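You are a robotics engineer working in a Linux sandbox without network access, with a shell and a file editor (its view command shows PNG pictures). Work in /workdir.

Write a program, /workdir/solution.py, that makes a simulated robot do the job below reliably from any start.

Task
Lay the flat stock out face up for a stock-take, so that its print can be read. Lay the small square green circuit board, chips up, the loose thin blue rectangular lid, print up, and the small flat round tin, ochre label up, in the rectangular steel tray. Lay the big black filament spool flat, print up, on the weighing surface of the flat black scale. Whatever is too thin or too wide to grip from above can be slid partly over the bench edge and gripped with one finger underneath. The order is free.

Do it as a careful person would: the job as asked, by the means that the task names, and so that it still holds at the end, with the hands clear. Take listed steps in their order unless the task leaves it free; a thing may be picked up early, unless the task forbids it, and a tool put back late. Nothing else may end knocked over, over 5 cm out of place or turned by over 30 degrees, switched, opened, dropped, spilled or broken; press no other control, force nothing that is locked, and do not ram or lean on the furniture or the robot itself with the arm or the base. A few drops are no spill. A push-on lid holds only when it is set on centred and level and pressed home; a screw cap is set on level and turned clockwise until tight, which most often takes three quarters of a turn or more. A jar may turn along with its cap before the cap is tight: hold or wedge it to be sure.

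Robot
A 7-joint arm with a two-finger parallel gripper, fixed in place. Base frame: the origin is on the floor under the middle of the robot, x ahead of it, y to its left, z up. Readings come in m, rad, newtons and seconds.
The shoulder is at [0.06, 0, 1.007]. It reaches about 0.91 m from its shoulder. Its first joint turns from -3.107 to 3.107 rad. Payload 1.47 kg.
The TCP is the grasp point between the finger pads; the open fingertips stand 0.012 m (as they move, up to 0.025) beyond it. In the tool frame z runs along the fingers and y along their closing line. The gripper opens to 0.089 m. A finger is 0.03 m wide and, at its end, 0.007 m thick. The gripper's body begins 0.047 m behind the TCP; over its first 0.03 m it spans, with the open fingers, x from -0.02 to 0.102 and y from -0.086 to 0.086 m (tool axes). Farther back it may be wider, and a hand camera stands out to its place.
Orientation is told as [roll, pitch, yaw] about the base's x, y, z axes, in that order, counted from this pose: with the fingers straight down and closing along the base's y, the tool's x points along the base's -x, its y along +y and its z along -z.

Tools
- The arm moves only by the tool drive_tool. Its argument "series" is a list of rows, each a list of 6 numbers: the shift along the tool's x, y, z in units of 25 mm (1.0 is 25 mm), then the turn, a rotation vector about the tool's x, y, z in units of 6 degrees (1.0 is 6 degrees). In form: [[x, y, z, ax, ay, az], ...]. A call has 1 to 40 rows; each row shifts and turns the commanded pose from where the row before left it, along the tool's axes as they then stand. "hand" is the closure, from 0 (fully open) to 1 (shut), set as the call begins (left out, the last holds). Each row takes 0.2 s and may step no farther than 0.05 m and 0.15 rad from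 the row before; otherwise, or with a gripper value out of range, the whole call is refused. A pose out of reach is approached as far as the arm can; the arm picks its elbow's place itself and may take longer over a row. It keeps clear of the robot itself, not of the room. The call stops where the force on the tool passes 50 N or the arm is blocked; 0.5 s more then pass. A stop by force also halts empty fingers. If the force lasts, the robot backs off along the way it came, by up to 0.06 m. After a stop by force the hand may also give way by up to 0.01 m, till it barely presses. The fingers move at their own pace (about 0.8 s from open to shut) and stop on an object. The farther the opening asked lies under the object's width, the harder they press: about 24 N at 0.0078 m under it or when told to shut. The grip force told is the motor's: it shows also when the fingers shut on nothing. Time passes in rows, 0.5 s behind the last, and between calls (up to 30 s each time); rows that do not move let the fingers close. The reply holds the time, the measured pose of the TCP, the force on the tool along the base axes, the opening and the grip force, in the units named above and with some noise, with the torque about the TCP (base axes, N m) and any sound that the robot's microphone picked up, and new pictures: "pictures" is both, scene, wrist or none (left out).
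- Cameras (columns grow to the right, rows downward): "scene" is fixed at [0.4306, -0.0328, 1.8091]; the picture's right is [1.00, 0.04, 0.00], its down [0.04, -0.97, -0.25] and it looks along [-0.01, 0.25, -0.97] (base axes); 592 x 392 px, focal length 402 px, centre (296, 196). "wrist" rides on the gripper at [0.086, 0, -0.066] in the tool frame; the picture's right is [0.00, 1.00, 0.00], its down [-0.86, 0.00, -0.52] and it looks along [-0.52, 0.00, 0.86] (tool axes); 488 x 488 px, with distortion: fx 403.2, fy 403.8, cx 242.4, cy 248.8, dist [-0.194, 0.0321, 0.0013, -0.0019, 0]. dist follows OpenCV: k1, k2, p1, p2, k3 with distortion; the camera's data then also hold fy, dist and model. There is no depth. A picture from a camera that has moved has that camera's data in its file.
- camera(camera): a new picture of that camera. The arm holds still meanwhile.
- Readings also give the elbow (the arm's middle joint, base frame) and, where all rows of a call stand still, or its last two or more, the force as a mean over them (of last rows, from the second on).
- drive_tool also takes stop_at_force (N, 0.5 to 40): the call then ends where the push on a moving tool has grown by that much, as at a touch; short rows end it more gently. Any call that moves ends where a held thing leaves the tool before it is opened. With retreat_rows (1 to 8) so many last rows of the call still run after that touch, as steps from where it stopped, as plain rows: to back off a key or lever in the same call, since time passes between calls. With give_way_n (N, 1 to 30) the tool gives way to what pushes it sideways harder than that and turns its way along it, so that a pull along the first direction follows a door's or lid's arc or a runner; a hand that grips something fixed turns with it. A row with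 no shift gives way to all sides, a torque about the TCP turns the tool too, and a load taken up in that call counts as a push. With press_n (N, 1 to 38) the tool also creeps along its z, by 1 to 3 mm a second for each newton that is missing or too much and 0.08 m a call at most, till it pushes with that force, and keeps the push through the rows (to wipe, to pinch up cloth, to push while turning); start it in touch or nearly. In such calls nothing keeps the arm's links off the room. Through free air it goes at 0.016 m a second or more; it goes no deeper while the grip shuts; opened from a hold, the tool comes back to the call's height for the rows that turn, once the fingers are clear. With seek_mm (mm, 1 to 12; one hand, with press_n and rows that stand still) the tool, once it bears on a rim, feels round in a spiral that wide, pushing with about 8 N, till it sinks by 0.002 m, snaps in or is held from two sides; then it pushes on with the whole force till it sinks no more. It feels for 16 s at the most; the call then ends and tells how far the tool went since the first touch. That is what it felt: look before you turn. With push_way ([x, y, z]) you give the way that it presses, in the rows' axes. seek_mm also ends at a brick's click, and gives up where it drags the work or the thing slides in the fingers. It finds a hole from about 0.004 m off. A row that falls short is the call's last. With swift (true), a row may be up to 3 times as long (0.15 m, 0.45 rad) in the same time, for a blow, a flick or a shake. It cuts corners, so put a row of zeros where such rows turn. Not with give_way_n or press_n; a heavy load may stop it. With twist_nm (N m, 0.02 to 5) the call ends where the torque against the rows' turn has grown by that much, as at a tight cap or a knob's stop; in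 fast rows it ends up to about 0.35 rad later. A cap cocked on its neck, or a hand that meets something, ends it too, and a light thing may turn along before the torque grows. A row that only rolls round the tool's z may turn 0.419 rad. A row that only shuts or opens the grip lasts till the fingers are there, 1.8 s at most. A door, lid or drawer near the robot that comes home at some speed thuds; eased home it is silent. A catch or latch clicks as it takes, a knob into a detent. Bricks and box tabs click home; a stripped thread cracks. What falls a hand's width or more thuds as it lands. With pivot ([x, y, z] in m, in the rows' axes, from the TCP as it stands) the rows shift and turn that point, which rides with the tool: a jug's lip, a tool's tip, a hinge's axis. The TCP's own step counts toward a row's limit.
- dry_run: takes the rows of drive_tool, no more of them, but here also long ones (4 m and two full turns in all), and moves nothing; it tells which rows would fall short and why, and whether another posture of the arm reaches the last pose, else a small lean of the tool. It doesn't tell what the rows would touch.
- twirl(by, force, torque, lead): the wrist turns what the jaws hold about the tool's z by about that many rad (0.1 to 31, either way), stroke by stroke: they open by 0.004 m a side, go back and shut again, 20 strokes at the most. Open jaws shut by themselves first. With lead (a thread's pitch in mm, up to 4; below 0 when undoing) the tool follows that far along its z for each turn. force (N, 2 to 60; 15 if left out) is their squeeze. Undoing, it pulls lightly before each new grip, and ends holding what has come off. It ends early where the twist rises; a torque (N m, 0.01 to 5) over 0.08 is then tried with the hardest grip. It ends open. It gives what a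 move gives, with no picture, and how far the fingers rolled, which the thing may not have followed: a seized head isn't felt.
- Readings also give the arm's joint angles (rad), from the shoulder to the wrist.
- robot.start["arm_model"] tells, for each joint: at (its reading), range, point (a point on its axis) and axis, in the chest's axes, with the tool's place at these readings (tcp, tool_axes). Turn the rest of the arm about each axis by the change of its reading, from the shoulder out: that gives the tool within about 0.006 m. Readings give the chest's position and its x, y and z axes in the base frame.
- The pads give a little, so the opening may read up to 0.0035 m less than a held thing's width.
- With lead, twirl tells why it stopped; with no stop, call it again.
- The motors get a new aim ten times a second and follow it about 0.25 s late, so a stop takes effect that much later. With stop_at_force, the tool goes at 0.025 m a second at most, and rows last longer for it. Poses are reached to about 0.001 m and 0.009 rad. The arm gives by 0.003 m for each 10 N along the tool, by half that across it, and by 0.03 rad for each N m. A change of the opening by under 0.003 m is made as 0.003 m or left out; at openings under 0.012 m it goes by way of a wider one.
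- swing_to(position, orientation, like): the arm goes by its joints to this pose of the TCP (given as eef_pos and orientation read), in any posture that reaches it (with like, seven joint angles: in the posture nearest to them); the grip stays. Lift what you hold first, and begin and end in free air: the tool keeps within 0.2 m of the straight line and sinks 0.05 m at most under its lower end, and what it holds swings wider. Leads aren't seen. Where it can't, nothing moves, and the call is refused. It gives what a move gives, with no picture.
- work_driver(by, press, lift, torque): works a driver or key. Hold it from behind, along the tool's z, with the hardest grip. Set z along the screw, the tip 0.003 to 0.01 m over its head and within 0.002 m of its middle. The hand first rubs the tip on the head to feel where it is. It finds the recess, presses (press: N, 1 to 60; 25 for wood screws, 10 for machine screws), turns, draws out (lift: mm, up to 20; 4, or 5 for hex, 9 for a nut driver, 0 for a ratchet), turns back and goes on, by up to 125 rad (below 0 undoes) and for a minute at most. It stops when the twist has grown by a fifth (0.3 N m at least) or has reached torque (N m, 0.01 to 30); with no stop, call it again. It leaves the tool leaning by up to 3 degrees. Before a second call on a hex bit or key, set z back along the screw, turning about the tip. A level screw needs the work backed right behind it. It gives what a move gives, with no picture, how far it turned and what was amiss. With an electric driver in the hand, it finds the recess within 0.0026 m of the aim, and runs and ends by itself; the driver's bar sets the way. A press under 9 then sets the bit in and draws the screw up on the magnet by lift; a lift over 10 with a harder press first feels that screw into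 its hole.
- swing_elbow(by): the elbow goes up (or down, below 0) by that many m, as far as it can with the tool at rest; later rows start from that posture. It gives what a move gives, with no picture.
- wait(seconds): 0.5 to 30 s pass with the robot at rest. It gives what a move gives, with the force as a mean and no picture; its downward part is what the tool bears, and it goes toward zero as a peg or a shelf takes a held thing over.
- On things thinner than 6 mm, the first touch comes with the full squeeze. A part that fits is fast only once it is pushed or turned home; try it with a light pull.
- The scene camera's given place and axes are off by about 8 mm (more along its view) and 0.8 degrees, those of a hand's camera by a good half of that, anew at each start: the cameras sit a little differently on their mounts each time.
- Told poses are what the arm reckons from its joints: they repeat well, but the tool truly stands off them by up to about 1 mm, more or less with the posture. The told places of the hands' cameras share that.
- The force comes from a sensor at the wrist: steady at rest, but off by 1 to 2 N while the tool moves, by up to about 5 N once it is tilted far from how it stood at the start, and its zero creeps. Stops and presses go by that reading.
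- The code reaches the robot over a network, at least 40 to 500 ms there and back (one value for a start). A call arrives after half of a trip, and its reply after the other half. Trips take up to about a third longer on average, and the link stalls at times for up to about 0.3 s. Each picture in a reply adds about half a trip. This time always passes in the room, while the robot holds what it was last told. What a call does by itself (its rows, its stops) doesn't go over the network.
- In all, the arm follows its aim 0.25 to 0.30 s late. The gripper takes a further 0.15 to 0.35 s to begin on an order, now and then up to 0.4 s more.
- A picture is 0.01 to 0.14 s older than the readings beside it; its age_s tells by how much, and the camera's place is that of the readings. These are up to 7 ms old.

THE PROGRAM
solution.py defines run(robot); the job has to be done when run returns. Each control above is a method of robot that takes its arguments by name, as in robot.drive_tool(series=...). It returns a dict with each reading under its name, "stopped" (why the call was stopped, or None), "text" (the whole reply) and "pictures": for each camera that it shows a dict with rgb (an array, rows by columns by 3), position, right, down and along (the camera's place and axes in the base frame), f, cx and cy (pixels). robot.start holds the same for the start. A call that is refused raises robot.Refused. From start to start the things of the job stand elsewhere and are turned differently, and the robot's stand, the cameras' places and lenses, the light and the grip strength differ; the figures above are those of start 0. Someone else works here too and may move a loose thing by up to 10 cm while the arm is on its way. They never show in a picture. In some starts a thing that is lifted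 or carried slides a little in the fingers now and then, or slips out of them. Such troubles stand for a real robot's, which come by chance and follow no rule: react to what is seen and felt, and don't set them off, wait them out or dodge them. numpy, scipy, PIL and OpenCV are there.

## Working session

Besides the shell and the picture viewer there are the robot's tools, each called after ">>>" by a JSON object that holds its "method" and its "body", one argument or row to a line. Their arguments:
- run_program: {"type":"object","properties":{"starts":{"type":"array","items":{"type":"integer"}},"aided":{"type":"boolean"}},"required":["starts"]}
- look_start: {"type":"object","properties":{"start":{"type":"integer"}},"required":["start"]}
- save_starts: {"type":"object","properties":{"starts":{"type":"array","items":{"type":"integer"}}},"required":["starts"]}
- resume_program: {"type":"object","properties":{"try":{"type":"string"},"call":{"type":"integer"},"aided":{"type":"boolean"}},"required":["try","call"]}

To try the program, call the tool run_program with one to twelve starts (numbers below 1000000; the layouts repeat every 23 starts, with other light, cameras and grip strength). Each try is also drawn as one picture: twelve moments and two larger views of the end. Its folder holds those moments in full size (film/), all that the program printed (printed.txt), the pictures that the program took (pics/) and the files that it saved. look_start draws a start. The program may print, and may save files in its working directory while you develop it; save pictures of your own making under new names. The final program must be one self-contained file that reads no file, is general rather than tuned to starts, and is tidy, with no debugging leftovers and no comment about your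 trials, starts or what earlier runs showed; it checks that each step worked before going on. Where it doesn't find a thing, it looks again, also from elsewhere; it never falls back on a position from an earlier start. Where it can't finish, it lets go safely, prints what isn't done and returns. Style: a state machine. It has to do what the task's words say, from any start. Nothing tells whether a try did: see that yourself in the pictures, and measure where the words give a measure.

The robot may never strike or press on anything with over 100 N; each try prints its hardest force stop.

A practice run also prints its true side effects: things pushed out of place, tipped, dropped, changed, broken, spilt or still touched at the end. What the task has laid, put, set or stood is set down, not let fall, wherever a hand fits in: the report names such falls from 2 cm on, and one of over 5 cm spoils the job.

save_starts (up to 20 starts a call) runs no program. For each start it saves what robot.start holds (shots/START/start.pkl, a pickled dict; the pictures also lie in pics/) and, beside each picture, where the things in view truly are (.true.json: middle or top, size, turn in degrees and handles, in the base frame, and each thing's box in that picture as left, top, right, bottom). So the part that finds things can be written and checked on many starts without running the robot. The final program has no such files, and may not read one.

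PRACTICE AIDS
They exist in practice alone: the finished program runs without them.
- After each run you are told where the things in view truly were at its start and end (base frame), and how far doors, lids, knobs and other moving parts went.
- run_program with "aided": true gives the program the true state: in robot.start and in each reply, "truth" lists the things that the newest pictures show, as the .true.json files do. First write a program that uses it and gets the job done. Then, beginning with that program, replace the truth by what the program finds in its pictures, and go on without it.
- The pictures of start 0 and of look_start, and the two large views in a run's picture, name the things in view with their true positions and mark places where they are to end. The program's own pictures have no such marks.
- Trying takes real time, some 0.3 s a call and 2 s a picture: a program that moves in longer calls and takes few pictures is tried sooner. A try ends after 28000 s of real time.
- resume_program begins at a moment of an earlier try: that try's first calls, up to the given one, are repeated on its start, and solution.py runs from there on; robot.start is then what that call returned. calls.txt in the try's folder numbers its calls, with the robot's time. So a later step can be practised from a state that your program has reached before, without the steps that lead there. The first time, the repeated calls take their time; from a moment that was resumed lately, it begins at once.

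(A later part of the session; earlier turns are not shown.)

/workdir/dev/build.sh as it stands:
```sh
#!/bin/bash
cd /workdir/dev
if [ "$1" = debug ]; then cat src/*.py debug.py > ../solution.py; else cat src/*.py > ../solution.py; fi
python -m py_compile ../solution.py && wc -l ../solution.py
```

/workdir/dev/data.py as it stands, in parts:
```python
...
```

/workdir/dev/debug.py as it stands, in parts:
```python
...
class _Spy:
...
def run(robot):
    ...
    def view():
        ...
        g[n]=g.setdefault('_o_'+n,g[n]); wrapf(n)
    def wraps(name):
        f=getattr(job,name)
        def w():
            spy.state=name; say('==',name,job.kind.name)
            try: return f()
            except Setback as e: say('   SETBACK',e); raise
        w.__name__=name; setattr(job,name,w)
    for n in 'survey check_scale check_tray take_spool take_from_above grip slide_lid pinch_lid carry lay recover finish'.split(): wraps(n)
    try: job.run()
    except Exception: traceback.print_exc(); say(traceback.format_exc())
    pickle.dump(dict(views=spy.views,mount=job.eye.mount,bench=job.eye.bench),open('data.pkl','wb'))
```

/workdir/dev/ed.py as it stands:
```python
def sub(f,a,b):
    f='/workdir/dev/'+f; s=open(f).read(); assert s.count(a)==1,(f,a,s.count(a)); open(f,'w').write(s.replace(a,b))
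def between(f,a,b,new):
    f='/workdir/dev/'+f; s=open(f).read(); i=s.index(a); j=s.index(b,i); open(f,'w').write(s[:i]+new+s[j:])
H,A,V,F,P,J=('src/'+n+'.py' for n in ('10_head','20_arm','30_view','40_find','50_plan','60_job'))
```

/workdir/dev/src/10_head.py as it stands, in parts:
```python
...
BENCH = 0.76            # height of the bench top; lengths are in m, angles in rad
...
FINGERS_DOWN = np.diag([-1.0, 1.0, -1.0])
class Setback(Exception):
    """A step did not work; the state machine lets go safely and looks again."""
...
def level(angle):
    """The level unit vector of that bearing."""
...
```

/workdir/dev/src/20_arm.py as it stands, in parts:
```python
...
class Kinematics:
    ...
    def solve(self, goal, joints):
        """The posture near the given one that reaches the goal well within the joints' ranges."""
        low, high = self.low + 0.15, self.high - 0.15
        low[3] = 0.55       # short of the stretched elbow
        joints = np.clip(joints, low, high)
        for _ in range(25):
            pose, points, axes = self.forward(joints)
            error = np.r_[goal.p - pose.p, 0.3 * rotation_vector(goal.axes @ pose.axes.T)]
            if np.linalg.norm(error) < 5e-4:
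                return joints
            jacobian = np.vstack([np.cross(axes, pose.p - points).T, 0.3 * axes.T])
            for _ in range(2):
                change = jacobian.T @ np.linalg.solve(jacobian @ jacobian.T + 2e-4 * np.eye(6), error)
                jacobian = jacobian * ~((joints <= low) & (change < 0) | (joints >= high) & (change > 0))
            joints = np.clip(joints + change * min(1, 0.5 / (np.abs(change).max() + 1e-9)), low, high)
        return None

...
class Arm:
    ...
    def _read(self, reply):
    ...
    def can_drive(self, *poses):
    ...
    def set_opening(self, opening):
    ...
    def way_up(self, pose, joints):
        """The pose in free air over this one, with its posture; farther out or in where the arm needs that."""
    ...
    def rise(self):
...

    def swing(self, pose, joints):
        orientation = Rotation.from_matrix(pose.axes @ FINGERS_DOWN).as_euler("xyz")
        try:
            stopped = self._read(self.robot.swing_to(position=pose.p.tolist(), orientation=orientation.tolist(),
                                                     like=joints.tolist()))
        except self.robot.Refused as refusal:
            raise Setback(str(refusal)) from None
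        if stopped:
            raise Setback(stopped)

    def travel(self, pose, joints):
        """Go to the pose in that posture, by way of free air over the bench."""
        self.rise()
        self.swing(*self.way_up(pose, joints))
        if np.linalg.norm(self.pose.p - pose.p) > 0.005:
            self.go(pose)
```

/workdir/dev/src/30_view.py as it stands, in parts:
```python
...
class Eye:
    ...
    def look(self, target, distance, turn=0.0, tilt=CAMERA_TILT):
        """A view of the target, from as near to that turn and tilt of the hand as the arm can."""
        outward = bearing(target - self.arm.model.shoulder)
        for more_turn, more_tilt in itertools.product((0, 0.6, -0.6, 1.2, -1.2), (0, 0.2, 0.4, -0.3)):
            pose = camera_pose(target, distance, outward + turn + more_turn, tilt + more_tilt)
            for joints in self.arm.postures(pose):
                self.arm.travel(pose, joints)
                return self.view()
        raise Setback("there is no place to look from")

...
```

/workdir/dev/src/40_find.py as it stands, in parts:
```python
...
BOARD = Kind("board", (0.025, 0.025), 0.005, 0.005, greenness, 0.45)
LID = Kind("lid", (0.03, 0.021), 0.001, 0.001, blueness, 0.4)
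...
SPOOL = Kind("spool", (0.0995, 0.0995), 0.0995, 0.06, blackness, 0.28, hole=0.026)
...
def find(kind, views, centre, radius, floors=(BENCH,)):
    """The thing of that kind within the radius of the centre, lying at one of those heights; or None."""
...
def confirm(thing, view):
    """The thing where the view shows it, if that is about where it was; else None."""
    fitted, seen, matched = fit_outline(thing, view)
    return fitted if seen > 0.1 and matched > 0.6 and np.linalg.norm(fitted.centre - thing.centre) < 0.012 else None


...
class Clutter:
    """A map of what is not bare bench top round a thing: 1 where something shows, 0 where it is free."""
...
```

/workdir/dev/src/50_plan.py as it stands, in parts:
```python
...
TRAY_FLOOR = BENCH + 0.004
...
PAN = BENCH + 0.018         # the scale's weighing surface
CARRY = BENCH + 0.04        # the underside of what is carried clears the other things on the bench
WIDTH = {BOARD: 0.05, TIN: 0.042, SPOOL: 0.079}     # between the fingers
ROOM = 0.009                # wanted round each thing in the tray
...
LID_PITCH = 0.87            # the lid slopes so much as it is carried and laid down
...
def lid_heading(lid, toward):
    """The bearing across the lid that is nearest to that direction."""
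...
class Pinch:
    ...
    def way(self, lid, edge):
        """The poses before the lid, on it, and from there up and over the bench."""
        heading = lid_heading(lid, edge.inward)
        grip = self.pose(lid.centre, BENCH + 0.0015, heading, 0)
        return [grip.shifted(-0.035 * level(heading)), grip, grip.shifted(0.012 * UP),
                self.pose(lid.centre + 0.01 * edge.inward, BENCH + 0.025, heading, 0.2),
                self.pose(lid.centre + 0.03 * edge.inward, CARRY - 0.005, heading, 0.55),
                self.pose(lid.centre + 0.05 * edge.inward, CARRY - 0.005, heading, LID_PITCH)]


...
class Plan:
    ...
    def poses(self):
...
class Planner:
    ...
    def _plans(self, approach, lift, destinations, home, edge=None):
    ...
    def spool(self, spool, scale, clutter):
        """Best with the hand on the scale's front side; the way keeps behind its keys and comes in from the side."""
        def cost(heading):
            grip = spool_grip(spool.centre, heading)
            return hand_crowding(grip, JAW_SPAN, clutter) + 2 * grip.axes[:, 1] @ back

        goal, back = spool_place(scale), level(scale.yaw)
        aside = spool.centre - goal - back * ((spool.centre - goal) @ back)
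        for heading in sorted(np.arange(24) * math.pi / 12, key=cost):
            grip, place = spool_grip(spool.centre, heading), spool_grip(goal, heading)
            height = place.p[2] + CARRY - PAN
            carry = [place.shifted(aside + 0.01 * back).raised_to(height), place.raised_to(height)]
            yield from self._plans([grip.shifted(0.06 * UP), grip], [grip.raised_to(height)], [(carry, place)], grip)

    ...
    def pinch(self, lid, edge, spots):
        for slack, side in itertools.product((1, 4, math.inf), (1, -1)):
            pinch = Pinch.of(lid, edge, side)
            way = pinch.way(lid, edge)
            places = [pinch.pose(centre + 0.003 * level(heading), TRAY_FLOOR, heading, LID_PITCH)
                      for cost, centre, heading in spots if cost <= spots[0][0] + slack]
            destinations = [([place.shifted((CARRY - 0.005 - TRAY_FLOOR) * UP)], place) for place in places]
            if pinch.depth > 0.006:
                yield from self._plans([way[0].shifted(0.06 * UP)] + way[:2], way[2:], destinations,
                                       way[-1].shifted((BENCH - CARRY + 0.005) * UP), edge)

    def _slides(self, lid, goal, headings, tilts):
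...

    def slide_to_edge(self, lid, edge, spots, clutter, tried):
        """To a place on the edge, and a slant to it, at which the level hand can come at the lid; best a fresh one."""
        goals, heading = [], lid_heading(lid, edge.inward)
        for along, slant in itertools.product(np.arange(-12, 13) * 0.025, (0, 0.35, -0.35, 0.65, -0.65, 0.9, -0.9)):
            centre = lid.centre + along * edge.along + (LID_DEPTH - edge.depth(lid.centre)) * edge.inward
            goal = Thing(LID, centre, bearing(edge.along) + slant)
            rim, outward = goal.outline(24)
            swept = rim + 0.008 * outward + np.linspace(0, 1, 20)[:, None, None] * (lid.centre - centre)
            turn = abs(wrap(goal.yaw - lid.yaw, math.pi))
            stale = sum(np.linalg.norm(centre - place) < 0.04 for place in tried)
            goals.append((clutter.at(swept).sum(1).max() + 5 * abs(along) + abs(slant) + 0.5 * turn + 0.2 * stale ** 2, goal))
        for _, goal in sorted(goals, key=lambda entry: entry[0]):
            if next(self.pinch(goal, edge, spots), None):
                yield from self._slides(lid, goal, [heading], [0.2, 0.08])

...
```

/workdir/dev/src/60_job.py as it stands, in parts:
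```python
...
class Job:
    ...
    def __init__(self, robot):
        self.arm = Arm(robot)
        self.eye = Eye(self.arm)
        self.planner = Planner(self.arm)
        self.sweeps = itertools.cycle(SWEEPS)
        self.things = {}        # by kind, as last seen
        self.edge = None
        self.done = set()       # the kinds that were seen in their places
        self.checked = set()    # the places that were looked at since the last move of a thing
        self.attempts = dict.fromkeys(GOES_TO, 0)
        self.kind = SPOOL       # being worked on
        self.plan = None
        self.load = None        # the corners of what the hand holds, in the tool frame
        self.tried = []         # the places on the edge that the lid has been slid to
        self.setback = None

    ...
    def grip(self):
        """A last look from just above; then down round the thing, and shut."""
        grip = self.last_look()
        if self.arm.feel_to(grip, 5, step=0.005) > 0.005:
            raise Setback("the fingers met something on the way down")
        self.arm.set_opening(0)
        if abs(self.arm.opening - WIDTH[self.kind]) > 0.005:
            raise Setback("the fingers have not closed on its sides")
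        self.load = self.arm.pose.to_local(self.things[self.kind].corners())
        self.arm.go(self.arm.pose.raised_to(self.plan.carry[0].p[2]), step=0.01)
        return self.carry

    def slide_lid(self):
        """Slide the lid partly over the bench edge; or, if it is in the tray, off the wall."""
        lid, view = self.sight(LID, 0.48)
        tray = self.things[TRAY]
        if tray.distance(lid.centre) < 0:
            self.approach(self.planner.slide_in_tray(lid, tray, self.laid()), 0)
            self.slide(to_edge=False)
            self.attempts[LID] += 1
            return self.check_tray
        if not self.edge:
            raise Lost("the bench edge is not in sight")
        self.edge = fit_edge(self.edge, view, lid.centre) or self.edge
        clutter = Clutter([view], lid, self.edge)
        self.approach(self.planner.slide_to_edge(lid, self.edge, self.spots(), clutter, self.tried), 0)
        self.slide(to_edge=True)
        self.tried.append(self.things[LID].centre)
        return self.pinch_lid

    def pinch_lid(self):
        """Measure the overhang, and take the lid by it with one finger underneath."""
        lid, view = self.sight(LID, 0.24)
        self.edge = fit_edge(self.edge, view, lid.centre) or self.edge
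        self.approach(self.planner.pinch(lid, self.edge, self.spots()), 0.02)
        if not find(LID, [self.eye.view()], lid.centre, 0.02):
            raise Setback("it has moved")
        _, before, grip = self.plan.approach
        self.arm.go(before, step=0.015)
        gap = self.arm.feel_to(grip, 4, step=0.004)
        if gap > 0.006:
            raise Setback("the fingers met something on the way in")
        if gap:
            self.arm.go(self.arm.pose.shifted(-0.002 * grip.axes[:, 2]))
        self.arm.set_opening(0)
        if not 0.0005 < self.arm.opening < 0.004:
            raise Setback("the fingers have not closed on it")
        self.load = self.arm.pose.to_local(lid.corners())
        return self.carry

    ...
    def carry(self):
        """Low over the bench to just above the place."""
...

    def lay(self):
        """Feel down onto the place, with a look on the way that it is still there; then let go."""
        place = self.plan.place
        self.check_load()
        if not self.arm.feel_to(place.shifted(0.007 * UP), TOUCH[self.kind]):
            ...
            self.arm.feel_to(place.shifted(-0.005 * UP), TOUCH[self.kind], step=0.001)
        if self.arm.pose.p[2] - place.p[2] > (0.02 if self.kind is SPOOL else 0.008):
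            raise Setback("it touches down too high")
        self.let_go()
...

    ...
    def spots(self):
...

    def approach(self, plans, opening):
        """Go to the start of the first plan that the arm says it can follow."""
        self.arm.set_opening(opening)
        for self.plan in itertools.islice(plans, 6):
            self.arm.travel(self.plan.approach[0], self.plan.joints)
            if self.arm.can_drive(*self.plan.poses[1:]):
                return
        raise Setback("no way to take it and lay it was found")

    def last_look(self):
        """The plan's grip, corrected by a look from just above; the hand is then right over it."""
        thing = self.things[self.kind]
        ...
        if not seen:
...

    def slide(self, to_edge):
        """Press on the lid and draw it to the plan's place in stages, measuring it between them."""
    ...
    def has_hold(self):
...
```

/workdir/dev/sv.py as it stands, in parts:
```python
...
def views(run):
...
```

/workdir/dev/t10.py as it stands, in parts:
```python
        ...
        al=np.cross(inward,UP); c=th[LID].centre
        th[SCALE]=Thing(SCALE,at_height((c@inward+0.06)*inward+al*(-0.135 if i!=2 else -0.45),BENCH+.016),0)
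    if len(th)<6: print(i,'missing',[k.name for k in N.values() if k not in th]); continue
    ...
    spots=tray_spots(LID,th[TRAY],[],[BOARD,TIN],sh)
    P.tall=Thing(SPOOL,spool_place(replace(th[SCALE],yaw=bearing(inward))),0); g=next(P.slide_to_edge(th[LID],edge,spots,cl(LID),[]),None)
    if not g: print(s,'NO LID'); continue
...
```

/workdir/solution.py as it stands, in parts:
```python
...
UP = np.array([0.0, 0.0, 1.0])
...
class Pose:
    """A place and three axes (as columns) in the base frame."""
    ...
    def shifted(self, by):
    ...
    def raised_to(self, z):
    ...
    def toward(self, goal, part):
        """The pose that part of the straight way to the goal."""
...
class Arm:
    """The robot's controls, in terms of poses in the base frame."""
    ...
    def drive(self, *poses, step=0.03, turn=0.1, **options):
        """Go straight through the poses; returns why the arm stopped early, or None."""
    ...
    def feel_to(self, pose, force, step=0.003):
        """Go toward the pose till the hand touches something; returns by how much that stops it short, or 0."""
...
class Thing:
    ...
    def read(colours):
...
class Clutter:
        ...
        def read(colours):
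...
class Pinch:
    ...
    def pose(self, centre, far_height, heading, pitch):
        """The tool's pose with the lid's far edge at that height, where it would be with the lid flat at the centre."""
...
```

>>> {"method": "resume_program", "body": {
  "try": "019_start3",
  "call": 29,
  "aided": true
}}

```text
start 3: the program ran to its end; ended at 125 s after 50 calls; force stops 0; side effects: black spool is still touched; picture: runs/022_start3/film.png
truly, at the start (base frame, m): power board middle [0.604, 0.112, 0.765], turned -114.0 degrees; steel charging tray middle [0.684, -0.057, 0.767], turned 150.0 degrees; screw box lid middle [0.481, 0.142, 0.761], turned -45.0 degrees; flux tin middle [0.732, 0.08, 0.767], turned -167.0 degrees; black filament spool middle [0.36, 0.359, 0.79], turned 103.0 degrees; kitchen scale pan top [0.2, 0.533, 0.778], turned -45.0 degrees
truly, at the end (base frame, m): power board middle [0.604, 0.112, 0.765], turned -114.0 degrees; steel charging tray middle [0.684, -0.057, 0.767], turned 150.0 degrees; screw box lid middle [0.481, 0.142, 0.761], turned -45.0 degrees; flux tin middle [0.732, 0.08, 0.767], turned -167.0 degrees; black filament spool middle [0.361, 0.359, 0.846], turned 104.0 degrees; kitchen scale middle [0.187, 0.52, 0.769], turned -45.0 degrees; sponge middle [0.438, 0.552, 0.776]; paint brush middle [0.569, 0.414, 0.768], turned -45.0 degrees; flux remover can middle [0.254, 0.686, 0.822], turned -45.0 degrees; white propeller middle [0.668, 0.244, 0.769], turned -45.0 degrees; iron rest middle [0.457, 0.716, 0.782], turned -45.0 degrees; soldering iron middle [0.454, 0.72, 0.796], turned -45.0 degrees
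0 0.125 [0, 68.1] (-0.003, -8, 0.076) None
2 0.375 [7, 70.4] (-0.015, -8, 0.081) None
39 1.0 [4, 114.5] (-0.015, -10, 0.078) None
clock: 124.7
eef_pos: [0.3102, 0.3304, 0.8609]
orientation: [0.0, 0.0, 2.091]
ft_force: [0.5, -0.4, -8.9]
mean force: [0.48, -0.44, -8.78]
moment: [-0.18, 0.51, 0.0]
grip_width: 0.0784
grip_force: 27.3
joint angles: [0.843, -0.024, 0.08, 2.402, 0.003, 0.763, 1.972]
elbow: [0.0872, 0.0361, 1.3009]
joints allow a turn about the tool's z of: [1.047, -4.887]
chest position: [0.0, 0.0001, 1.0071]
chest axes: [[1.0, 0.0, -0.0001], [0.0, 1.0, -0.0001], [0.0001, 0.0001, 1.0]]
```

```bash
cd /workdir && cat > dev/e8.py <<'E'


def run(robot):
    arm=Arm(robot); read=arm._read; z=[0,0,0]
    def rd(r):
        for t in r['truth']:
            if t['name']=='black filament spool': z[:2]=round(t['centre'][2]-r['eef_pos'][2],3),t['tilt']
            if t['name']=='kitchen scale': z[2]=t['centre']
        return read(r)
    arm._read=rd
    p0=arm.pose.shifted(0.009*UP); p1=Pose(np.array([0.1486,0.5056,p0.p[2]]),p0.axes)
    arm.drive(p0,step=0.01)
    def go(p,f):
        for i in range(4):
            s=arm.drive(p,step=0.01,stop_at_force=f); print(f,np.round(arm.pose.p,3),arm.force,arm.opening,z,(s or '')[:150])
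            if not s: break
    go(p1,3); go(p0,2)
    arm.feel_to(p0.shifted(-0.06*UP),5); low=arm.pose.shifted(0.006*UP); arm.drive(low); print('push')
    mid=low.toward(p1.raised_to(low.p[2]),0.35)
    go(mid,2); go(mid,3)
E
cat dev/src/*.py dev/e8.py > solution.py
```

```text
(no output)
```

>>> {"method": "resume_program", "body": {
  "try": "019_start3",
  "call": 29,
  "aided": true
}}

```text
start 3: the program ran to its end; ended at 105 s after 14 calls; force stops 0; side effects: black spool is still touched; picture: runs/023_start3/film.png
truly, at the start (base frame, m): power board middle [0.604, 0.112, 0.765], turned -114.0 degrees; steel charging tray middle [0.684, -0.057, 0.767], turned 150.0 degrees; screw box lid middle [0.481, 0.142, 0.761], turned -45.0 degrees; flux tin middle [0.732, 0.08, 0.767], turned -167.0 degrees; black filament spool middle [0.36, 0.359, 0.79], turned 103.0 degrees; kitchen scale pan top [0.2, 0.533, 0.778], turned -45.0 degrees
truly, at the end (base frame, m): power board middle [0.604, 0.112, 0.765], turned -114.0 degrees; steel charging tray middle [0.684, -0.057, 0.767], turned 150.0 degrees; screw box lid middle [0.481, 0.142, 0.761], turned -45.0 degrees; flux tin middle [0.732, 0.08, 0.767], turned -167.0 degrees; black filament spool middle [0.306, 0.422, 0.796], turned 105.0 degrees; kitchen scale pan top [0.176, 0.554, 0.778], turned -41.0 degrees; kitchen scale middle [0.164, 0.541, 0.769], turned -41.0 degrees; sponge middle [0.438, 0.552, 0.776]; flux remover can middle [0.254, 0.686, 0.822], turned -45.0 degrees; paint brush middle [0.569, 0.414, 0.768], turned -45.0 degrees; iron rest middle [0.457, 0.716, 0.782], turned -45.0 degrees; soldering iron middle [0.454, 0.72, 0.796], turned -45.0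 degrees; iron cord middle [0.375, 0.806, 0.767]; white propeller middle [0.668, 0.244, 0.769], turned -45.0 degrees
3 [0.242 0.405 0.841] [ 0.7 -0.6 -7.8] 0.0819 [-0.02, 10, [0.187, 0.52, 0.769]] stopped in row 11: the force on the tool changed by as much as was asked; the commanded pose now lies on the row's line, as far along as the tool got
3 [0.148 0.505 0.84 ] [ 0.  -0.3 -8.9] 0.0791 [-0.021, 7, [0.187, 0.52, 0.769]] 
2 [0.312 0.33  0.84 ] [ 0.3 -0.2 -8.7] 0.0791 [-0.02, 6, [0.187, 0.52, 0.769]] 
push
2 [0.276 0.37  0.814] [ 0.  -0.2 -8.9] 0.0763 [-0.019, 1, [0.183, 0.524, 0.769]] stopped in row 7: the force on the tool changed by as much as was asked; the commanded pose now lies on the row's line, as far along as the tool got
2 [0.272 0.374 0.814] [ 0.  -0.4 -9. ] 0.0763 [-0.018, 1, [0.18, 0.527, 0.769]] stopped in row 2: the force on the tool changed by as much as was asked; the commanded pose now lies on the row's line, as far along as the tool got
2 [0.269 0.377 0.815] [ 0.1 -0.4 -9.1] 0.0763 [-0.019, 1, [0.179, 0.528, 0.769]] stopped in row 2: the force on the tool changed by as much as was asked; the commanded pose now lies on the row's line, as far along as the tool got
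2 [0.267 0.38  0.814] [ 0.1 -0.3 -8.9] 0.0763 [-0.018, 1, [0.175, 0.532, 0.769]] stopped in row 2: the force on the tool changed by as much as was asked; the commanded pose now lies on the row's line, as far along as the tool got
3 [0.261 0.386 0.814] [ 0.3 -0.2 -9. ] 0.0763 [-0.018, 0, [0.169, 0.537, 0.769]] stopped in row 2: the force on the tool changed by as much as was asked; the commanded pose now lies on the row's line, as far along as the tool got
3 [0.257 0.39  0.814] [ 0.  -0.5 -8.9] 0.0763 [-0.019, 1, [0.165, 0.54, 0.769]] stopped in row 1: the force on the tool changed by as much as was asked; the commanded pose now lies on the row's line, as far along as the tool got
3 [0.256 0.392 0.814] [ 1.5 -1.9 -8.9] 0.0763 [-0.018, 0, [0.165, 0.541, 0.769]]
```

```bash
cd /workdir/dev && python - <<'E'
from ed import *
sub(A,'''        low[3] = 0.55       # short of the stretched elbow
''','''        low[3], low[5] = 0.55, -1.2     # short of the stretched elbow and of the wrist bent right back
''')
between(A,'    def swing(self','\n\n\n','''    def travel(self, pose, joints):
        """Go to the pose in that posture, by way of free air over the bench; False if the arm finds no way."""
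        self.rise()
        above, like = self.way_up(pose, joints)
        orientation = Rotation.from_matrix(above.axes @ FINGERS_DOWN).as_euler("xyz")
        try:
            stopped = self._read(self.robot.swing_to(position=above.p.tolist(), orientation=orientation.tolist(),
                                                     like=like.tolist()))
        except self.robot.Refused:
            return False
        if stopped:
            raise Setback(stopped)
        if above.p[2] > pose.p[2]:
            self.go(pose)
        return True


@@@''')
s=open('/workdir/dev/'+A).read(); open('/workdir/dev/'+A,'w').write(s[:s.index('@@@')])
sub(V,'''                self.arm.travel(pose, joints)
                return self.view()
''','''                if self.arm.travel(pose, joints):
                    return self.view()
''')
sub(F,'''    return fitted if seen > 0.1 and matched > 0.6 and np.linalg.norm(fitted.centre - thing.centre) < 0.012 else None
''','''    fits = seen > 0.1 and matched > (0.45 if thing.kind is SPOOL else 0.7)
    return fitted if fits and np.linalg.norm(fitted.centre - thing.centre) < 0.012 else None
''')
sub(P,'''        """The poses before the lid, on it, and from there up and over the bench."""
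        heading = lid_heading(lid, edge.inward)
        grip = self.pose(lid.centre, BENCH + 0.0015, heading, 0)
        return [grip.shifted(-0.035 * level(heading)), grip, grip.shifted(0.012 * UP),
                self.pose(lid.centre + 0.01 * edge.inward, BENCH + 0.025, heading, 0.2),
                self.pose(lid.centre + 0.03 * edge.inward, CARRY - 0.005, heading, 0.55),
                self.pose(lid.centre + 0.05 * edge.inward, CARRY - 0.005, heading, LID_PITCH)]
''','''        """The poses down to the lid and onto it, and those from there up and over the bench."""
        heading = lid_heading(lid, edge.inward)
        grip = self.pose(lid.centre, BENCH + 0.0015, heading, 0)
        before = grip.shifted(-0.035 * level(heading))
        return ([self.pose(lid.centre, BENCH + 0.1, heading, LID_PITCH), before.shifted(0.06 * UP), before, grip],
                [grip.shifted(0.012 * UP),
                 self.pose(lid.centre + 0.01 * edge.inward, BENCH + 0.025, heading, 0.2),
                 self.pose(lid.centre + 0.03 * edge.inward, LID_CARRY, heading, 0.55),
                 self.pose(lid.centre + 0.05 * edge.inward, LID_CARRY, heading, LID_PITCH)])
''')
sub(P,'''            way = pinch.way(lid, edge)
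''','''            approach, lift = pinch.way(lid, edge)
''')
sub(P,'''place.shifted((CARRY - 0.005 - TRAY_FLOOR) * UP)''','''place.shifted((LID_CARRY - TRAY_FLOOR) * UP)''')
sub(P,'''                yield from self._plans([way[0].shifted(0.06 * UP)] + way[:2], way[2:], destinations,
                                       way[-1].shifted((BENCH - CARRY + 0.005) * UP), edge)
''','''                yield from self._plans(approach, lift, destinations, lift[-1].shifted((BENCH - LID_CARRY) * UP), edge)
''')
sub(P,'''WIDTH = {BOARD''','''LID_CARRY = BENCH + 0.033   # the lower edge of the sloping lid
SPOOL_CARRY = PAN + 0.031   # leaves the spool room to sag in the fingers
WIDTH = {BOARD''')
sub(P,"height = place.p[2] + CARRY - PAN","height = place.p[2] + SPOOL_CARRY - PAN")
sub(P,'''    def slide_to_edge(self, lid, edge, spots, clutter, tried):
        """To a place on the edge, and a slant to it, at which the level hand can come at the lid; best a fresh one."""''','''    def slide_to_edge(self, lid, edge, spots, clutter):
        """To a place on the edge, and a slant to it, at which the level hand can come at the lid."""''')
sub(P,'''            stale = sum(np.linalg.norm(centre - place) < 0.04 for place in tried)
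''','')
sub(P," + 0.2 * stale ** 2","")
sub(J,'''        self.tried = []         # the places on the edge that the lid has been slid to
''','')
sub(J,'''        clutter = Clutter([view], lid, self.edge)
        self.approach(self.planner.slide_to_edge(lid, self.edge, self.spots(), clutter, self.tried), 0)
        self.slide(to_edge=True)
        self.tried.append(self.things[LID].centre)
''','''        self.approach(self.planner.slide_to_edge(lid, self.edge, self.spots(), Clutter([view], lid, self.edge)), 0)
        self.slide(to_edge=True)
''')
sub(J,'''        if not find(LID, [self.eye.view()], lid.centre, 0.02):
            raise Setback("it has moved")
        _, before, grip = self.plan.approach
''','''        _, above, before, grip = self.plan.approach
        self.arm.go(above, step=0.015)
        if not find(LID, [self.eye.view()], lid.centre, 0.02):
            raise Setback("it has moved")
''')
between(J,'    def approach(self','    def last_look','''    def approach(self, plans, opening):
        """Go to the start of the first plan that the arm can follow; after setbacks, other plans come first."""
        plans = iter(plans)
        passed_over = list(itertools.islice(plans, 2 * max(0, self.attempts[self.kind] - 1)))
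        self.arm.set_opening(opening)
        for self.plan in itertools.chain(itertools.islice(plans, 6), passed_over):
            if self.arm.travel(self.plan.approach[0], self.plan.joints) and self.arm.can_drive(*self.plan.poses[1:]):
                return
        raise Setback("no way to take it and lay it was found")

''')
sub(J,'''        self.arm.go(self.arm.pose.raised_to(self.plan.carry[0].p[2]), step=0.01)
        return self.carry
''','''        self.arm.go(self.arm.pose.raised_to(self.plan.carry[0].p[2]), step=0.01)
        return self.carry_spool if self.kind is SPOOL else self.carry
''')
sub(J,'''    def lay(self):
''','''    def carry_spool(self):
        """Slowly and by feel; where the spool sags in the fingers or brushes something, it goes on higher."""
        lift = 0.0
        for pose in self.plan.carry[1:]:
            while self.arm.drive(pose.shifted(lift * UP), step=0.01, stop_at_force=3):
                lift += 0.017
                if lift > 0.04 or not self.has_hold():
                    raise Setback("it hangs too low, or has slipped out")
                self.arm.go(self.arm.pose.shifted(0.017 * UP), step=0.005)
        return self.lay

    def lay(self):
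''')
sub(J,'''        if self.arm.pose.p[2] - place.p[2] > (0.02 if self.kind is SPOOL else 0.008):
''','''        if self.arm.pose.p[2] - place.p[2] > (0.04 if self.kind is SPOOL else 0.008):
''')
sub('debug.py',"pinch_lid carry lay","pinch_lid carry carry_spool lay")
sub('t10.py',"cl(LID),[])","cl(LID))")
sub('t10.py',"(-0.135 if i!=2 else -0.45)","{2:-0.475,17:-0.475,16:-0.475}.get(i,-0.475)+al*(c@al)")
E
tail -25 src/20_arm.py; (for i in 0 1; do python t10.py $(seq $i 2 22) & done; wait) 2>&1 | sort -n | cut -c1-150
```

```text
                return above, path[-1]
        return None

    def rise(self):
        if self.pose.p[2] < self.FREE_AIR - 0.01:
            way = self.way_up(self.pose, self.joints)
            self.drive(way[0] if way else self.pose.raised_to(self.FREE_AIR), step=0.04)

    def travel(self, pose, joints):
        """Go to the pose in that posture, by way of free air over the bench; False if the arm finds no way."""
        self.rise()
        above, like = self.way_up(pose, joints)
        orientation = Rotation.from_matrix(above.axes @ FINGERS_DOWN).as_euler("xyz")
        try:
            stopped = self._read(self.robot.swing_to(position=above.p.tolist(), orientation=orientation.tolist(),
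                                                     like=like.tolist()))
        except self.robot.Refused:
            return False
        if stopped:
            raise Setback(stopped)
        if above.p[2] > pose.p[2]:
            self.go(pose)
        return True


 0 spool -0 | lid u 0.29 v 0.36 along -0.000 slant 0.00 side 1 cl 0.033 c-0.5 | board tilt 0.55 c-0.2 | tin tilt 0.55 c0.0 3s
 1 spool -0 | lid u 0.29 v 0.36 along -0.000 slant 0.00 side 1 cl 0.033 c-0.6 | board tilt 0.55 c-0.4 | tin tilt 0.55 c-0.3 3s
 2 spool 0 | lid u -0.06 v 0.31 along -0.250 slant 0.00 side -1 cl 0.015 c-0.6 | board tilt 0.55 c-0.2 | tin tilt 0.55 c-0.0 6s
 3 spool -0 | lid u 0.24 v 0.36 along 0.050 slant 0.00 side 1 cl 0.033 c-0.6 | board tilt 0.55 c-0.3 | tin tilt 0.55 c-0.0 4s
 4 spool -0 | lid u 0.24 v 0.36 along 0.050 slant 0.00 side 1 cl 0.033 c-0.6 | board tilt 0.55 c-0.4 | tin tilt 0.55 c-0.3 3s
 5 spool -0 | lid u 0.29 v 0.36 along -0.000 slant 0.00 side 1 cl 0.033 c-0.5 | board tilt 0.55 c-0.2 | tin tilt 0.55 c0.1 2s
 6 spool -0 | lid u 0.24 v 0.41 along -0.000 slant 0.00 side 1 cl 0.020 c-0.5 | board tilt 0.55 c-0.1 | tin tilt 0.55 c2.7 2s
 7 spool -0 | lid u 0.29 v 0.31 along -0.000 slant 0.00 side 1 cl 0.028 c-0.6 | board tilt 0.55 c-0.4 | tin tilt 0.55 c-0.3 3s
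 8 spool -0 | lid u 0.29 v 0.41 along 0.000 slant 0.00 side 1 cl 0.053 c-0.6 | board tilt 0.55 c-0.1 | tin tilt 0.55 c0.2 2s
 9 spool -0 | lid u 0.34 v 0.31 along -0.000 slant 0.00 side 1 cl 0.067 c-0.3 | board tilt 0.55 c-0.2 | tin tilt 0.55 c0.0 2s
10 spool -0 | lid u 0.29 v 0.36 along -0.000 slant 0.00 side 1 cl 0.033 c-0.5 | board tilt 0.55 c-0.2 | tin tilt 0.55 c0.0 2s
11 spool -0 | lid u 0.24 v 0.36 along 0.050 slant 0.00 side 1 cl 0.033 c-0.5 | board tilt 0.55 c-0.1 | tin tilt 0.55 c1.8 3s
12 spool -0 | lid u 0.29 v 0.36 along -0.000 slant 0.00 side 1 cl 0.033 c-0.6 | board tilt 0.55 c-0.4 | tin tilt 0.55 c-0.3 3s
13 spool -0 | lid u 0.34 v 0.41 along 0.000 slant 0.00 side 1 cl 0.086 c-0.6 | board tilt 0.55 c-0.1 | tin tilt 0.55 c2.7 2s
14 spool -0 | lid u 0.29 v 0.36 along -0.000 slant 0.00 side 1 cl 0.033 c-0.6 | board tilt 0.55 c-0.0 | tin tilt 0.55 c0.2 3s
15 spool -0 | lid u 0.29 v 0.31 along -0.000 slant 0.00 side 1 cl 0.027 c-0.6 | board tilt 0.55 c-0.3 | tin tilt 0.55 c0.0 3s
16 spool -0 | lid u 0.14 v 0.31 along 0.150 slant 0.00 side 1 cl 0.028 c-0.6 | board tilt 0.55 c-0.3 | tin tilt 0.55 c-0.1 5s
17 spool -0 | lid u 0.04 v 0.31 along 0.250 slant 0.00 side 1 cl 0.028 c-0.6 | board tilt 0.55 c-0.1 | tin tilt 0.55 c0.2 7s
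18 spool -0 | lid u 0.29 v 0.36 along -0.000 slant 0.00 side 1 cl 0.033 c-0.6 | board tilt 0.55 c-0.3 | tin tilt 0.55 c-0.3 2s
19 spool -0 | lid u 0.29 v 0.31 along -0.000 slant 0.00 side 1 cl 0.028 c-0.5 | board tilt 0.55 c-0.3 | tin tilt 0.55 c0.1 2s
20 spool -0 | lid u 0.34 v 0.31 along -0.000 slant 0.00 side 1 cl 0.067 c-0.6 | board tilt 0.55 c-0.3 | tin tilt 0.55 c-0.1 3s
21 spool -0 | lid u 0.24 v 0.36 along 0.050 slant 0.00 side 1 cl 0.033 c-0.6 | board tilt 0.55 c-0.3 | tin tilt 0.55 c0.0 3s
22 spool -0 | lid u 0.34 v 0.36 along 0.000 slant 0.00 side 1 cl 0.076 c-0.6 | board tilt 0.55 c-0.3 | tin tilt 0.55 c-0.3 2s
```

```bash
cd /workdir/dev && python - <<'E'
from ed import *
sub(P,'''            if next(self.pinch(goal, edge, spots), None):
''','''            nearby = (replace(goal, centre=goal.centre + aside * edge.along) for aside in (-0.01, 0.01))
            if all(next(self.pinch(place, edge, spots), None) for place in nearby):
''')
E
cd .. && dev/build.sh debug
```

```text
1442 ../solution.py
```

>>> {"method": "run_program", "body": {
  "starts": [2,1,3,5,7,8],
  "aided": true
}}

```text
start 2: the program ran to its end; ended at 367 s after 177 calls; force stops 0; side effects: none; picture: runs/024_start2/film.png
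truly, at the start (base frame, m): power board middle [0.753, -0.11, 0.765], turned 59.0 degrees; steel charging tray middle [0.39, -0.14, 0.767], turned -90.0 degrees; screw box lid middle [0.39, 0.06, 0.761], turned -90.0 degrees; flux tin middle [0.728, 0.02, 0.767], turned -53.0 degrees; black filament spool middle [0.415, 0.249, 0.79], turned 154.0 degrees; kitchen scale pan top [0.468, 0.535, 0.778], turned -90.0 degrees; checker load key middle [0.627, -0.215, 0.783], slid to -0.0 (shut 0.0, open 0.002); battery checker middle [0.635, -0.18, 0.774], turned -90.0 degrees; radio throttle stick middle [0.69, -0.32, 0.821], turned to -25.0 degrees (shut -25.0, open 25.0); radio power key middle [0.698, -0.365, 0.801], slid to -0.0 (shut 0.0, open 0.002); radio roll stick middle [0.702, -0.41, 0.823], turned to -0.0 degrees (shut -25.0, open 25.0); radio transmitter middle [0.737, -0.365, 0.78], turned -90.0 degrees; radio arm key middle [0.753, -0.305, 0.801], slid to -0.0 (shut 0.0, open 0.002); white propeller middle [0.595, 0.0, 0.769], turned -90.0 degrees; long cable small plug middle [0.6, -0.511, 0.763], turned 0.0 degrees; short cable small plug middle [0.64, -0.541, 0.763], turned 0.0 degrees
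truly, at the end (base frame, m): power board middle [0.381, -0.142, 0.769], turned 45.0 degrees; steel charging tray middle [0.391, -0.141, 0.767], turned -90.0 degrees; screw box lid middle [0.402, -0.204, 0.765], turned -165.0 degrees; flux tin middle [0.401, -0.083, 0.771], turned -129.0 degrees; black filament spool middle [0.472, 0.537, 0.808], turned 156.0 degrees; kitchen scale pan top [0.468, 0.535, 0.778], turned -90.0 degrees; flux remover button middle [0.615, 0.605, 0.893], slid to -0.0 (shut 0.0, open 0.003); kitchen scale tare button middle [0.364, 0.48, 0.779], slid to -0.0 (shut 0.0, open 0.002); kitchen scale middle [0.45, 0.535, 0.769], turned -90.0 degrees; flux remover can middle [0.615, 0.605, 0.822], turned -90.0 degrees; sponge middle [0.65, 0.38, 0.776]
truly, parts that move: checker load key slides from 0 (shut) to 2 (open) mm: -0 at the start, -0 to -0 on the way, -0 at the end; radio throttle stick turns from -25 (shut) to 25 (open) degrees: -25 at the start, -25 to -25 on the way, -25 at the end; radio power key slides from 0 (shut) to 2 (open) mm: -0 at the start, -0 to -0 on the way, -0 at the end; radio roll stick turns from -25 (shut) to 25 (open) degrees: -0 at the start, -0 to -0 on the way, -0 at the end; radio arm key slides from 0 (shut) to 2 (open) mm: -0 at the start, -0 to -0 on the way, -0 at the end; kitchen scale tare button slides from 0 (shut) to 2 (open) mm: -0 at the start, -0 to -0 on the way, -0 at the end; flux remover button slides from 0 (shut) to 3 (open) mm: -0 at the start, -0 to -0 on the way, -0 at the end; charger start key slides from 0 (shut) to 2 (open) mm: -0 at the start, -0 to -0 on the way, -0 at the end
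tin, carry: stopped in row 7: the held thing left the tool; the commanded pose is now the measured one
done: the spool face up in its place, the scale
done: the lid face up in its place, the tray
done: the board face up in its place, the tray
done: the tin face up in its place, the tray

start 1: the program ran to its end; ended at 247 s after 134 calls; force stops 0; side effects: none; picture: runs/024_start1/film.png
truly, at the start (base frame, m): power board middle [0.837, -0.066, 0.765], turned 101.0 degrees; steel charging tray middle [0.665, 0.008, 0.767], turned 2.0 degrees; screw box lid middle [0.516, 0.106, 0.761], turned -45.0 degrees; flux tin middle [0.583, 0.161, 0.767], turned -155.0 degrees; black filament spool middle [0.376, 0.297, 0.79], turned 35.0 degrees; kitchen scale pan top [0.235, 0.497, 0.778], turned -45.0 degrees
truly, at the end (base frame, m): power board middle [0.677, 0.017, 0.769], turned 91.0 degrees; steel charging tray middle [0.665, 0.009, 0.767], turned 1.0 degrees; screw box lid middle [0.732, -0.003, 0.765], turned -91.0 degrees; flux tin middle [0.604, -0.003, 0.771], turned -176.0 degrees; black filament spool middle [0.237, 0.5, 0.808], turned 31.0 degrees; kitchen scale pan top [0.235, 0.497, 0.778], turned -45.0 degrees; flux remover button middle [0.29, 0.651, 0.893], slid to -0.0 (shut 0.0, open 0.003); kitchen scale tare button middle [0.201, 0.385, 0.779], slid to -0.0 (shut 0.0, open 0.002); kitchen scale middle [0.223, 0.484, 0.769], turned -45.0 degrees; flux remover can middle [0.29, 0.651, 0.822], turned -45.0 degrees; sponge middle [0.474, 0.516, 0.776]
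truly, parts that move: flux remover button slides from 0 (shut) to 3 (open) mm: -0 at the start, -0 to -0 on the way, -0 at the end; thrust stand throttle dial turns from 0 (shut) to 180 (open) degrees: 0 at the start, 0 to 0 on the way, 0 at the end; thrust stand arm key slides from 0 (shut) to 2 (open) mm: -0 at the start, -0 to -0 on the way, -0 at the end; kitchen scale tare button slides from 0 (shut) to 2 (open) mm: -0 at the start, -0 to -0 on the way, -0 at the end; radio throttle stick turns from -25 (shut) to 25 (open) degrees: -25 at the start, -25 to -25 on the way, -25 at the end; checker load key slides from 0 (shut) to 2 (open) mm: -0 at the start, -0 to -0 on the way, -0 at the end; tool drawer slides from 0 (shut) to 320 (open) mm: 0 at the start, 0 to 0 on the way, 0 at the end; tape drawer slides from 0 (shut) to 320 (open) mm: 0 at the start, 0 to 0 on the way, 0 at the end
done: the spool face up in its place, the scale
done: the lid face up in its place, the tray
done: the board face up in its place, the tray
done: the tin face up in its place, the tray

start 3: the program ran to its end; ended at 340 s after 188 calls; force stops 0; side effects: none; picture: runs/024_start3/film.png
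truly, at the start (base frame, m): power board middle [0.604, 0.112, 0.765], turned -114.0 degrees; steel charging tray middle [0.684, -0.057, 0.767], turned 150.0 degrees; screw box lid middle [0.481, 0.142, 0.761], turned -45.0 degrees; flux tin middle [0.732, 0.08, 0.767], turned -167.0 degrees; black filament spool middle [0.36, 0.359, 0.79], turned 103.0 degrees; kitchen scale pan top [0.2, 0.533, 0.778], turned -45.0 degrees
truly, at the end (base frame, m): power board middle [0.64, -0.024, 0.769], turned -105.0 degrees; steel charging tray middle [0.684, -0.057, 0.767], turned 150.0 degrees; screw box lid middle [0.74, -0.078, 0.765], turned -105.0 degrees; flux tin middle [0.689, -0.071, 0.771], turned 118.0 degrees; black filament spool middle [0.201, 0.537, 0.808], turned 103.0 degrees; kitchen scale pan top [0.2, 0.533, 0.778], turned -45.0 degrees; flux remover button middle [0.254, 0.686, 0.893], slid to -0.0 (shut 0.0, open 0.003); kitchen scale tare button middle [0.165, 0.42, 0.779], slid to -0.0 (shut 0.0, open 0.002); kitchen scale middle [0.187, 0.52, 0.769], turned -45.0 degrees; flux remover can middle [0.254, 0.686, 0.822], turned -45.0 degrees; sponge middle [0.438, 0.552, 0.776]
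truly, parts that move: flux remover button slides from 0 (shut) to 3 (open) mm: -0 at the start, -0 to -0 on the way, -0 at the end; kitchen scale tare button slides from 0 (shut) to 2 (open) mm: -0 at the start, -0 to -0 on the way, -0 at the end; thrust stand throttle dial turns from 0 (shut) to 180 (open) degrees: 0 at the start, 0 to 0 on the way, 0 at the end; thrust stand arm key slides from 0 (shut) to 2 (open) mm: -0 at the start, -0 to -0 on the way, -0 at the end; checker load key slides from 0 (shut) to 2 (open) mm: -0 at the start, -0 to -0 on the way, -0 at the end; radio throttle stick turns from -25 (shut) to 25 (open) degrees: -25 at the start, -25 to -25 on the way, -25 at the end; radio power key slides from 0 (shut) to 2 (open) mm: -0 at the start, -0 to -0 on the way, -0 at the end; radio roll stick turns from -25 (shut) to 25 (open) degrees: -0 at the start, -0 to -0 on the way, -0 at the end
tin, grip: stopped in row 5: the held thing left the tool; the commanded pose is now the measured one
tin, carry: stopped in row 6: the held thing left the tool; the commanded pose is now the measured one
done: the spool face up in its place, the scale
done: the lid face up in its place, the tray
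done: the board face up in its place, the tray
done: the tin face up in its place, the tray

start 5: the program ran to its end; ended at 335 s after 163 calls; force stops 0; side effects: none; picture: runs/024_start5/film.png
truly, at the start (base frame, m): power board middle [0.882, -0.016, 0.765], turned -65.0 degrees; steel charging tray middle [0.798, -0.133, 0.767], turned -57.0 degrees; screw box lid middle [0.516, 0.106, 0.761], turned -45.0 degrees; flux tin middle [0.589, 0.001, 0.767], turned -119.0 degrees; black filament spool middle [0.448, 0.262, 0.79], turned -137.0 degrees; kitchen scale pan top [0.235, 0.497, 0.778], turned -45.0 degrees; sponge middle [0.474, 0.516, 0.776]; paint brush middle [0.605, 0.378, 0.768], turned -45.0 degrees; kitchen scale tare button middle [0.201, 0.385, 0.779], slid to -0.0 (shut 0.0, open 0.002); flux remover button middle [0.29, 0.651, 0.893], slid to -0.0 (shut 0.0, open 0.003); kitchen scale middle [0.223, 0.484, 0.769], turned -45.0 degrees; wire offcut middle [0.53, 0.551, 0.761], turned -25.0 degrees; wire offcut middle [0.556, 0.541, 0.761], turned 85.0 degrees; flux remover can middle [0.29, 0.651, 0.822], turned -45.0 degrees; white propeller middle [0.704, 0.209, 0.769], turned -45.0 degrees
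truly, at the end (base frame, m): power board middle [0.927, -0.066, 0.765], turned -66.0 degrees; steel charging tray middle [0.798, -0.133, 0.767], turned -57.0 degrees; screw box lid middle [0.837, -0.171, 0.765], turned -117.0 degrees; flux tin middle [0.788, -0.135, 0.771], turned -86.0 degrees; black filament spool middle [0.235, 0.502, 0.808], turned -137.0 degrees; checker load key middle [0.878, 0.079, 0.783], slid to -0.0 (shut 0.0, open 0.002); battery checker middle [0.859, 0.11, 0.774], turned -45.0 degrees; radio throttle stick middle [0.997, 0.049, 0.821], turned to -25.0 degrees (shut -25.0, open 25.0); tool drawer middle [0.814, -0.063, 0.655], slid to 0.0 (shut 0.0, open 0.32); radio power key middle [1.034, 0.023, 0.801], slid to -0.0 (shut 0.0, open 0.002); radio roll stick middle [1.069, -0.006, 0.823], turned to -0.0 degrees (shut -25.0, open 25.0); radio transmitter middle [1.062, 0.051, 0.78], turned -45.0 degrees; long cable small plug middle [1.068, -0.149, 0.763], turned 45.0 degrees; white propeller middle [0.704, 0.209, 0.769], turned -45.0 degrees; short cable small plug middle [1.118, -0.142, 0.763], turned 45.0 degrees
truly, parts that move: kitchen scale tare button slides from 0 (shut) to 2 (open) mm: -0 at the start, -0 to -0 on the way, -0 at the end; flux remover button slides from 0 (shut) to 3 (open) mm: -0 at the start, -0 to -0 on the way, -0 at the end; thrust stand arm key slides from 0 (shut) to 2 (open) mm: -0 at the start, -0 to -0 on the way, -0 at the end; thrust stand throttle dial turns from 0 (shut) to 180 (open) degrees: 0 at the start, 0 to 0 on the way, 0 at the end; checker load key slides from 0 (shut) to 2 (open) mm: -0 at the start, -0 to -0 on the way, -0 at the end; tape drawer slides from 0 (shut) to 320 (open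) mm: 0 at the start, 0 to 0 on the way, 0 at the end; spares drawer slides from 0 (shut) to 320 (open) mm: 0 at the start, 0 to 0 on the way, 0 at the end; radio throttle stick turns from -25 (shut) to 25 (open) degrees: -25 at the start, -25 to -25 on the way, -25 at the end
board, grip: the fingers have not closed on its sides
board, take_from_above: no way to take it and lay it was found
board, take_from_above: no way to take it and lay it was found
board, take_from_above: no way to take it and lay it was found
board, take_from_above: no way to take it and lay it was found
board, take_from_above: no way to take it and lay it was found
done: the spool face up in its place, the scale
done: the lid face up in its place, the tray
NOT DONE: the board face up in its place, the tray
done: the tin face up in its place, the tray

start 7: the program ran to its end; ended at 320 s after 152 calls; force stops 0; side effects: none; picture: runs/024_start7/film.png
truly, at the start (base frame, m): power board middle [0.601, -0.037, 0.765], turned 164.0 degrees; steel charging tray middle [0.764, -0.121, 0.767], turned 161.0 degrees; screw box lid middle [0.481, 0.071, 0.761], turned -45.0 degrees; flux tin middle [0.651, 0.048, 0.767], turned -164.0 degrees; black filament spool middle [0.379, 0.267, 0.79], turned -24.0 degrees; kitchen scale pan top [0.2, 0.462, 0.778], turned -45.0 degrees; sponge middle [0.438, 0.481, 0.776]; kitchen scale middle [0.187, 0.449, 0.769], turned -45.0 degrees; paint brush middle [0.569, 0.343, 0.768], turned -45.0 degrees; flux remover button middle [0.254, 0.615, 0.893], slid to -0.0 (shut 0.0, open 0.003); wire offcut middle [0.494, 0.516, 0.761], turned -25.0 degrees; wire offcut middle [0.52, 0.506, 0.761], turned 85.0 degrees; flux remover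 can middle [0.254, 0.615, 0.822], turned -45.0 degrees; iron rest middle [0.457, 0.646, 0.782], turned -45.0 degrees; white propeller middle [0.668, 0.174, 0.769], turned -45.0 degrees; soldering iron middle [0.454, 0.649, 0.796], turned -45.0 degrees
truly, at the end (base frame, m): power board middle [0.778, -0.116, 0.769], turned 161.0 degrees; steel charging tray middle [0.764, -0.121, 0.767], turned 161.0 degrees; screw box lid middle [0.831, -0.129, 0.765], turned -108.0 degrees; flux tin middle [0.706, -0.091, 0.771], turned 130.0 degrees; black filament spool middle [0.201, 0.466, 0.808], turned -23.0 degrees; kitchen scale pan top [0.2, 0.462, 0.778], turned -45.0 degrees; flux remover button middle [0.254, 0.615, 0.893], slid to -0.0 (shut 0.0, open 0.003); kitchen scale tare button middle [0.165, 0.349, 0.779], slid to -0.0 (shut 0.0, open 0.002); kitchen scale middle [0.187, 0.449, 0.769], turned -45.0 degrees; flux remover can middle [0.254, 0.615, 0.822], turned -45.0 degrees; sponge middle [0.438, 0.481, 0.776]
truly, parts that move: flux remover button slides from 0 (shut) to 3 (open) mm: -0 at the start, -0 to -0 on the way, -0 at the end; thrust stand throttle dial turns from 0 (shut) to 180 (open) degrees: 0 at the start, 0 to 0 on the way, 0 at the end; thrust stand arm key slides from 0 (shut) to 2 (open) mm: -0 at the start, -0 to -0 on the way, -0 at the end; checker load key slides from 0 (shut) to 2 (open) mm: -0 at the start, -0 to -0 on the way, -0 at the end; thrust stand guard turns from 0 (shut) to 95 (open) degrees: -0 at the start, -0 to -0 on the way, -0 at the end; kitchen scale tare button slides from 0 (shut) to 2 (open) mm: -0 at the start, -0 to -0 on the way, -0 at the end; radio throttle stick turns from -25 (shut) to 25 (open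) degrees: -25 at the start, -25 to -25 on the way, -25 at the end; tool drawer slides from 0 (shut) to 320 (open) mm: 0 at the start, 0 to 0 on the way, 0 at the end
board, grip: it has moved
done: the spool face up in its place, the scale
done: the lid face up in its place, the tray
done: the board face up in its place, the tray
done: the tin face up in its place, the tray

start 8: the program ran to its end; ended at 258 s after 133 calls; force stops 0; side effects: none; picture: runs/024_start8/film.png
truly, at the start (base frame, m): power board middle [0.706, 0.181, 0.765], turned -66.0 degrees; steel charging tray middle [0.784, -0.019, 0.767], turned 77.0 degrees; screw box lid middle [0.551, 0.142, 0.761], turned -45.0 degrees; flux tin middle [0.62, 0.144, 0.767], turned -16.0 degrees; black filament spool middle [0.397, 0.31, 0.79], turned -152.0 degrees; kitchen scale pan top [0.271, 0.533, 0.778], turned -45.0 degrees; kitchen scale tare button middle [0.236, 0.42, 0.779], slid to -0.0 (shut 0.0, open 0.002); kitchen scale middle [0.258, 0.52, 0.769], turned -45.0 degrees; flux remover button middle [0.325, 0.686, 0.893], slid to -0.0 (shut 0.0, open 0.003); flux remover can middle [0.325, 0.686, 0.822], turned -45.0 degrees; sponge middle [0.509, 0.552, 0.776]
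truly, at the end (base frame, m): power board middle [0.794, -0.064, 0.769], turned -104.0 degrees; steel charging tray middle [0.784, -0.019, 0.767], turned 77.0 degrees; screw box lid middle [0.823, 0.026, 0.765], turned -103.0 degrees; flux tin middle [0.771, 0.033, 0.771], turned -51.0 degrees; black filament spool middle [0.273, 0.538, 0.808], turned -152.0 degrees; kitchen scale pan top [0.271, 0.533, 0.778], turned -45.0 degrees; flux remover button middle [0.325, 0.686, 0.893], slid to -0.0 (shut 0.0, open 0.003); kitchen scale tare button middle [0.236, 0.42, 0.779], slid to -0.0 (shut 0.0, open 0.002); kitchen scale middle [0.258, 0.52, 0.769], turned -45.0 degrees; flux remover can middle [0.325, 0.686, 0.822], turned -45.0 degrees; sponge middle [0.509, 0.552, 0.776]
truly, parts that move: kitchen scale tare button slides from 0 (shut) to 2 (open) mm: -0 at the start, -0 to -0 on the way, -0 at the end; flux remover button slides from 0 (shut) to 3 (open) mm: -0 at the start, -0 to -0 on the way, -0 at the end; thrust stand arm key slides from 0 (shut) to 2 (open) mm: -0 at the start, -0 to -0 on the way, -0 at the end; thrust stand throttle dial turns from 0 (shut) to 180 (open) degrees: 0 at the start, 0 to 0 on the way, 0 at the end; checker load key slides from 0 (shut) to 2 (open) mm: -0 at the start, -0 to -0 on the way, -0 at the end; radio throttle stick turns from -25 (shut) to 25 (open) degrees: -25 at the start, -25 to -25 on the way, -25 at the end; tape drawer slides from 0 (shut) to 320 (open) mm: 0 at the start, 0 to 0 on the way, 0 at the end; tool drawer slides from 0 (shut) to 320 (open) mm: 0 at the start, 0 to 0 on the way, 0 at the end
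done: the spool face up in its place, the scale
done: the lid face up in its place, the tray
done: the board face up in its place, the tray
done: the tin face up in its place, the tray
```

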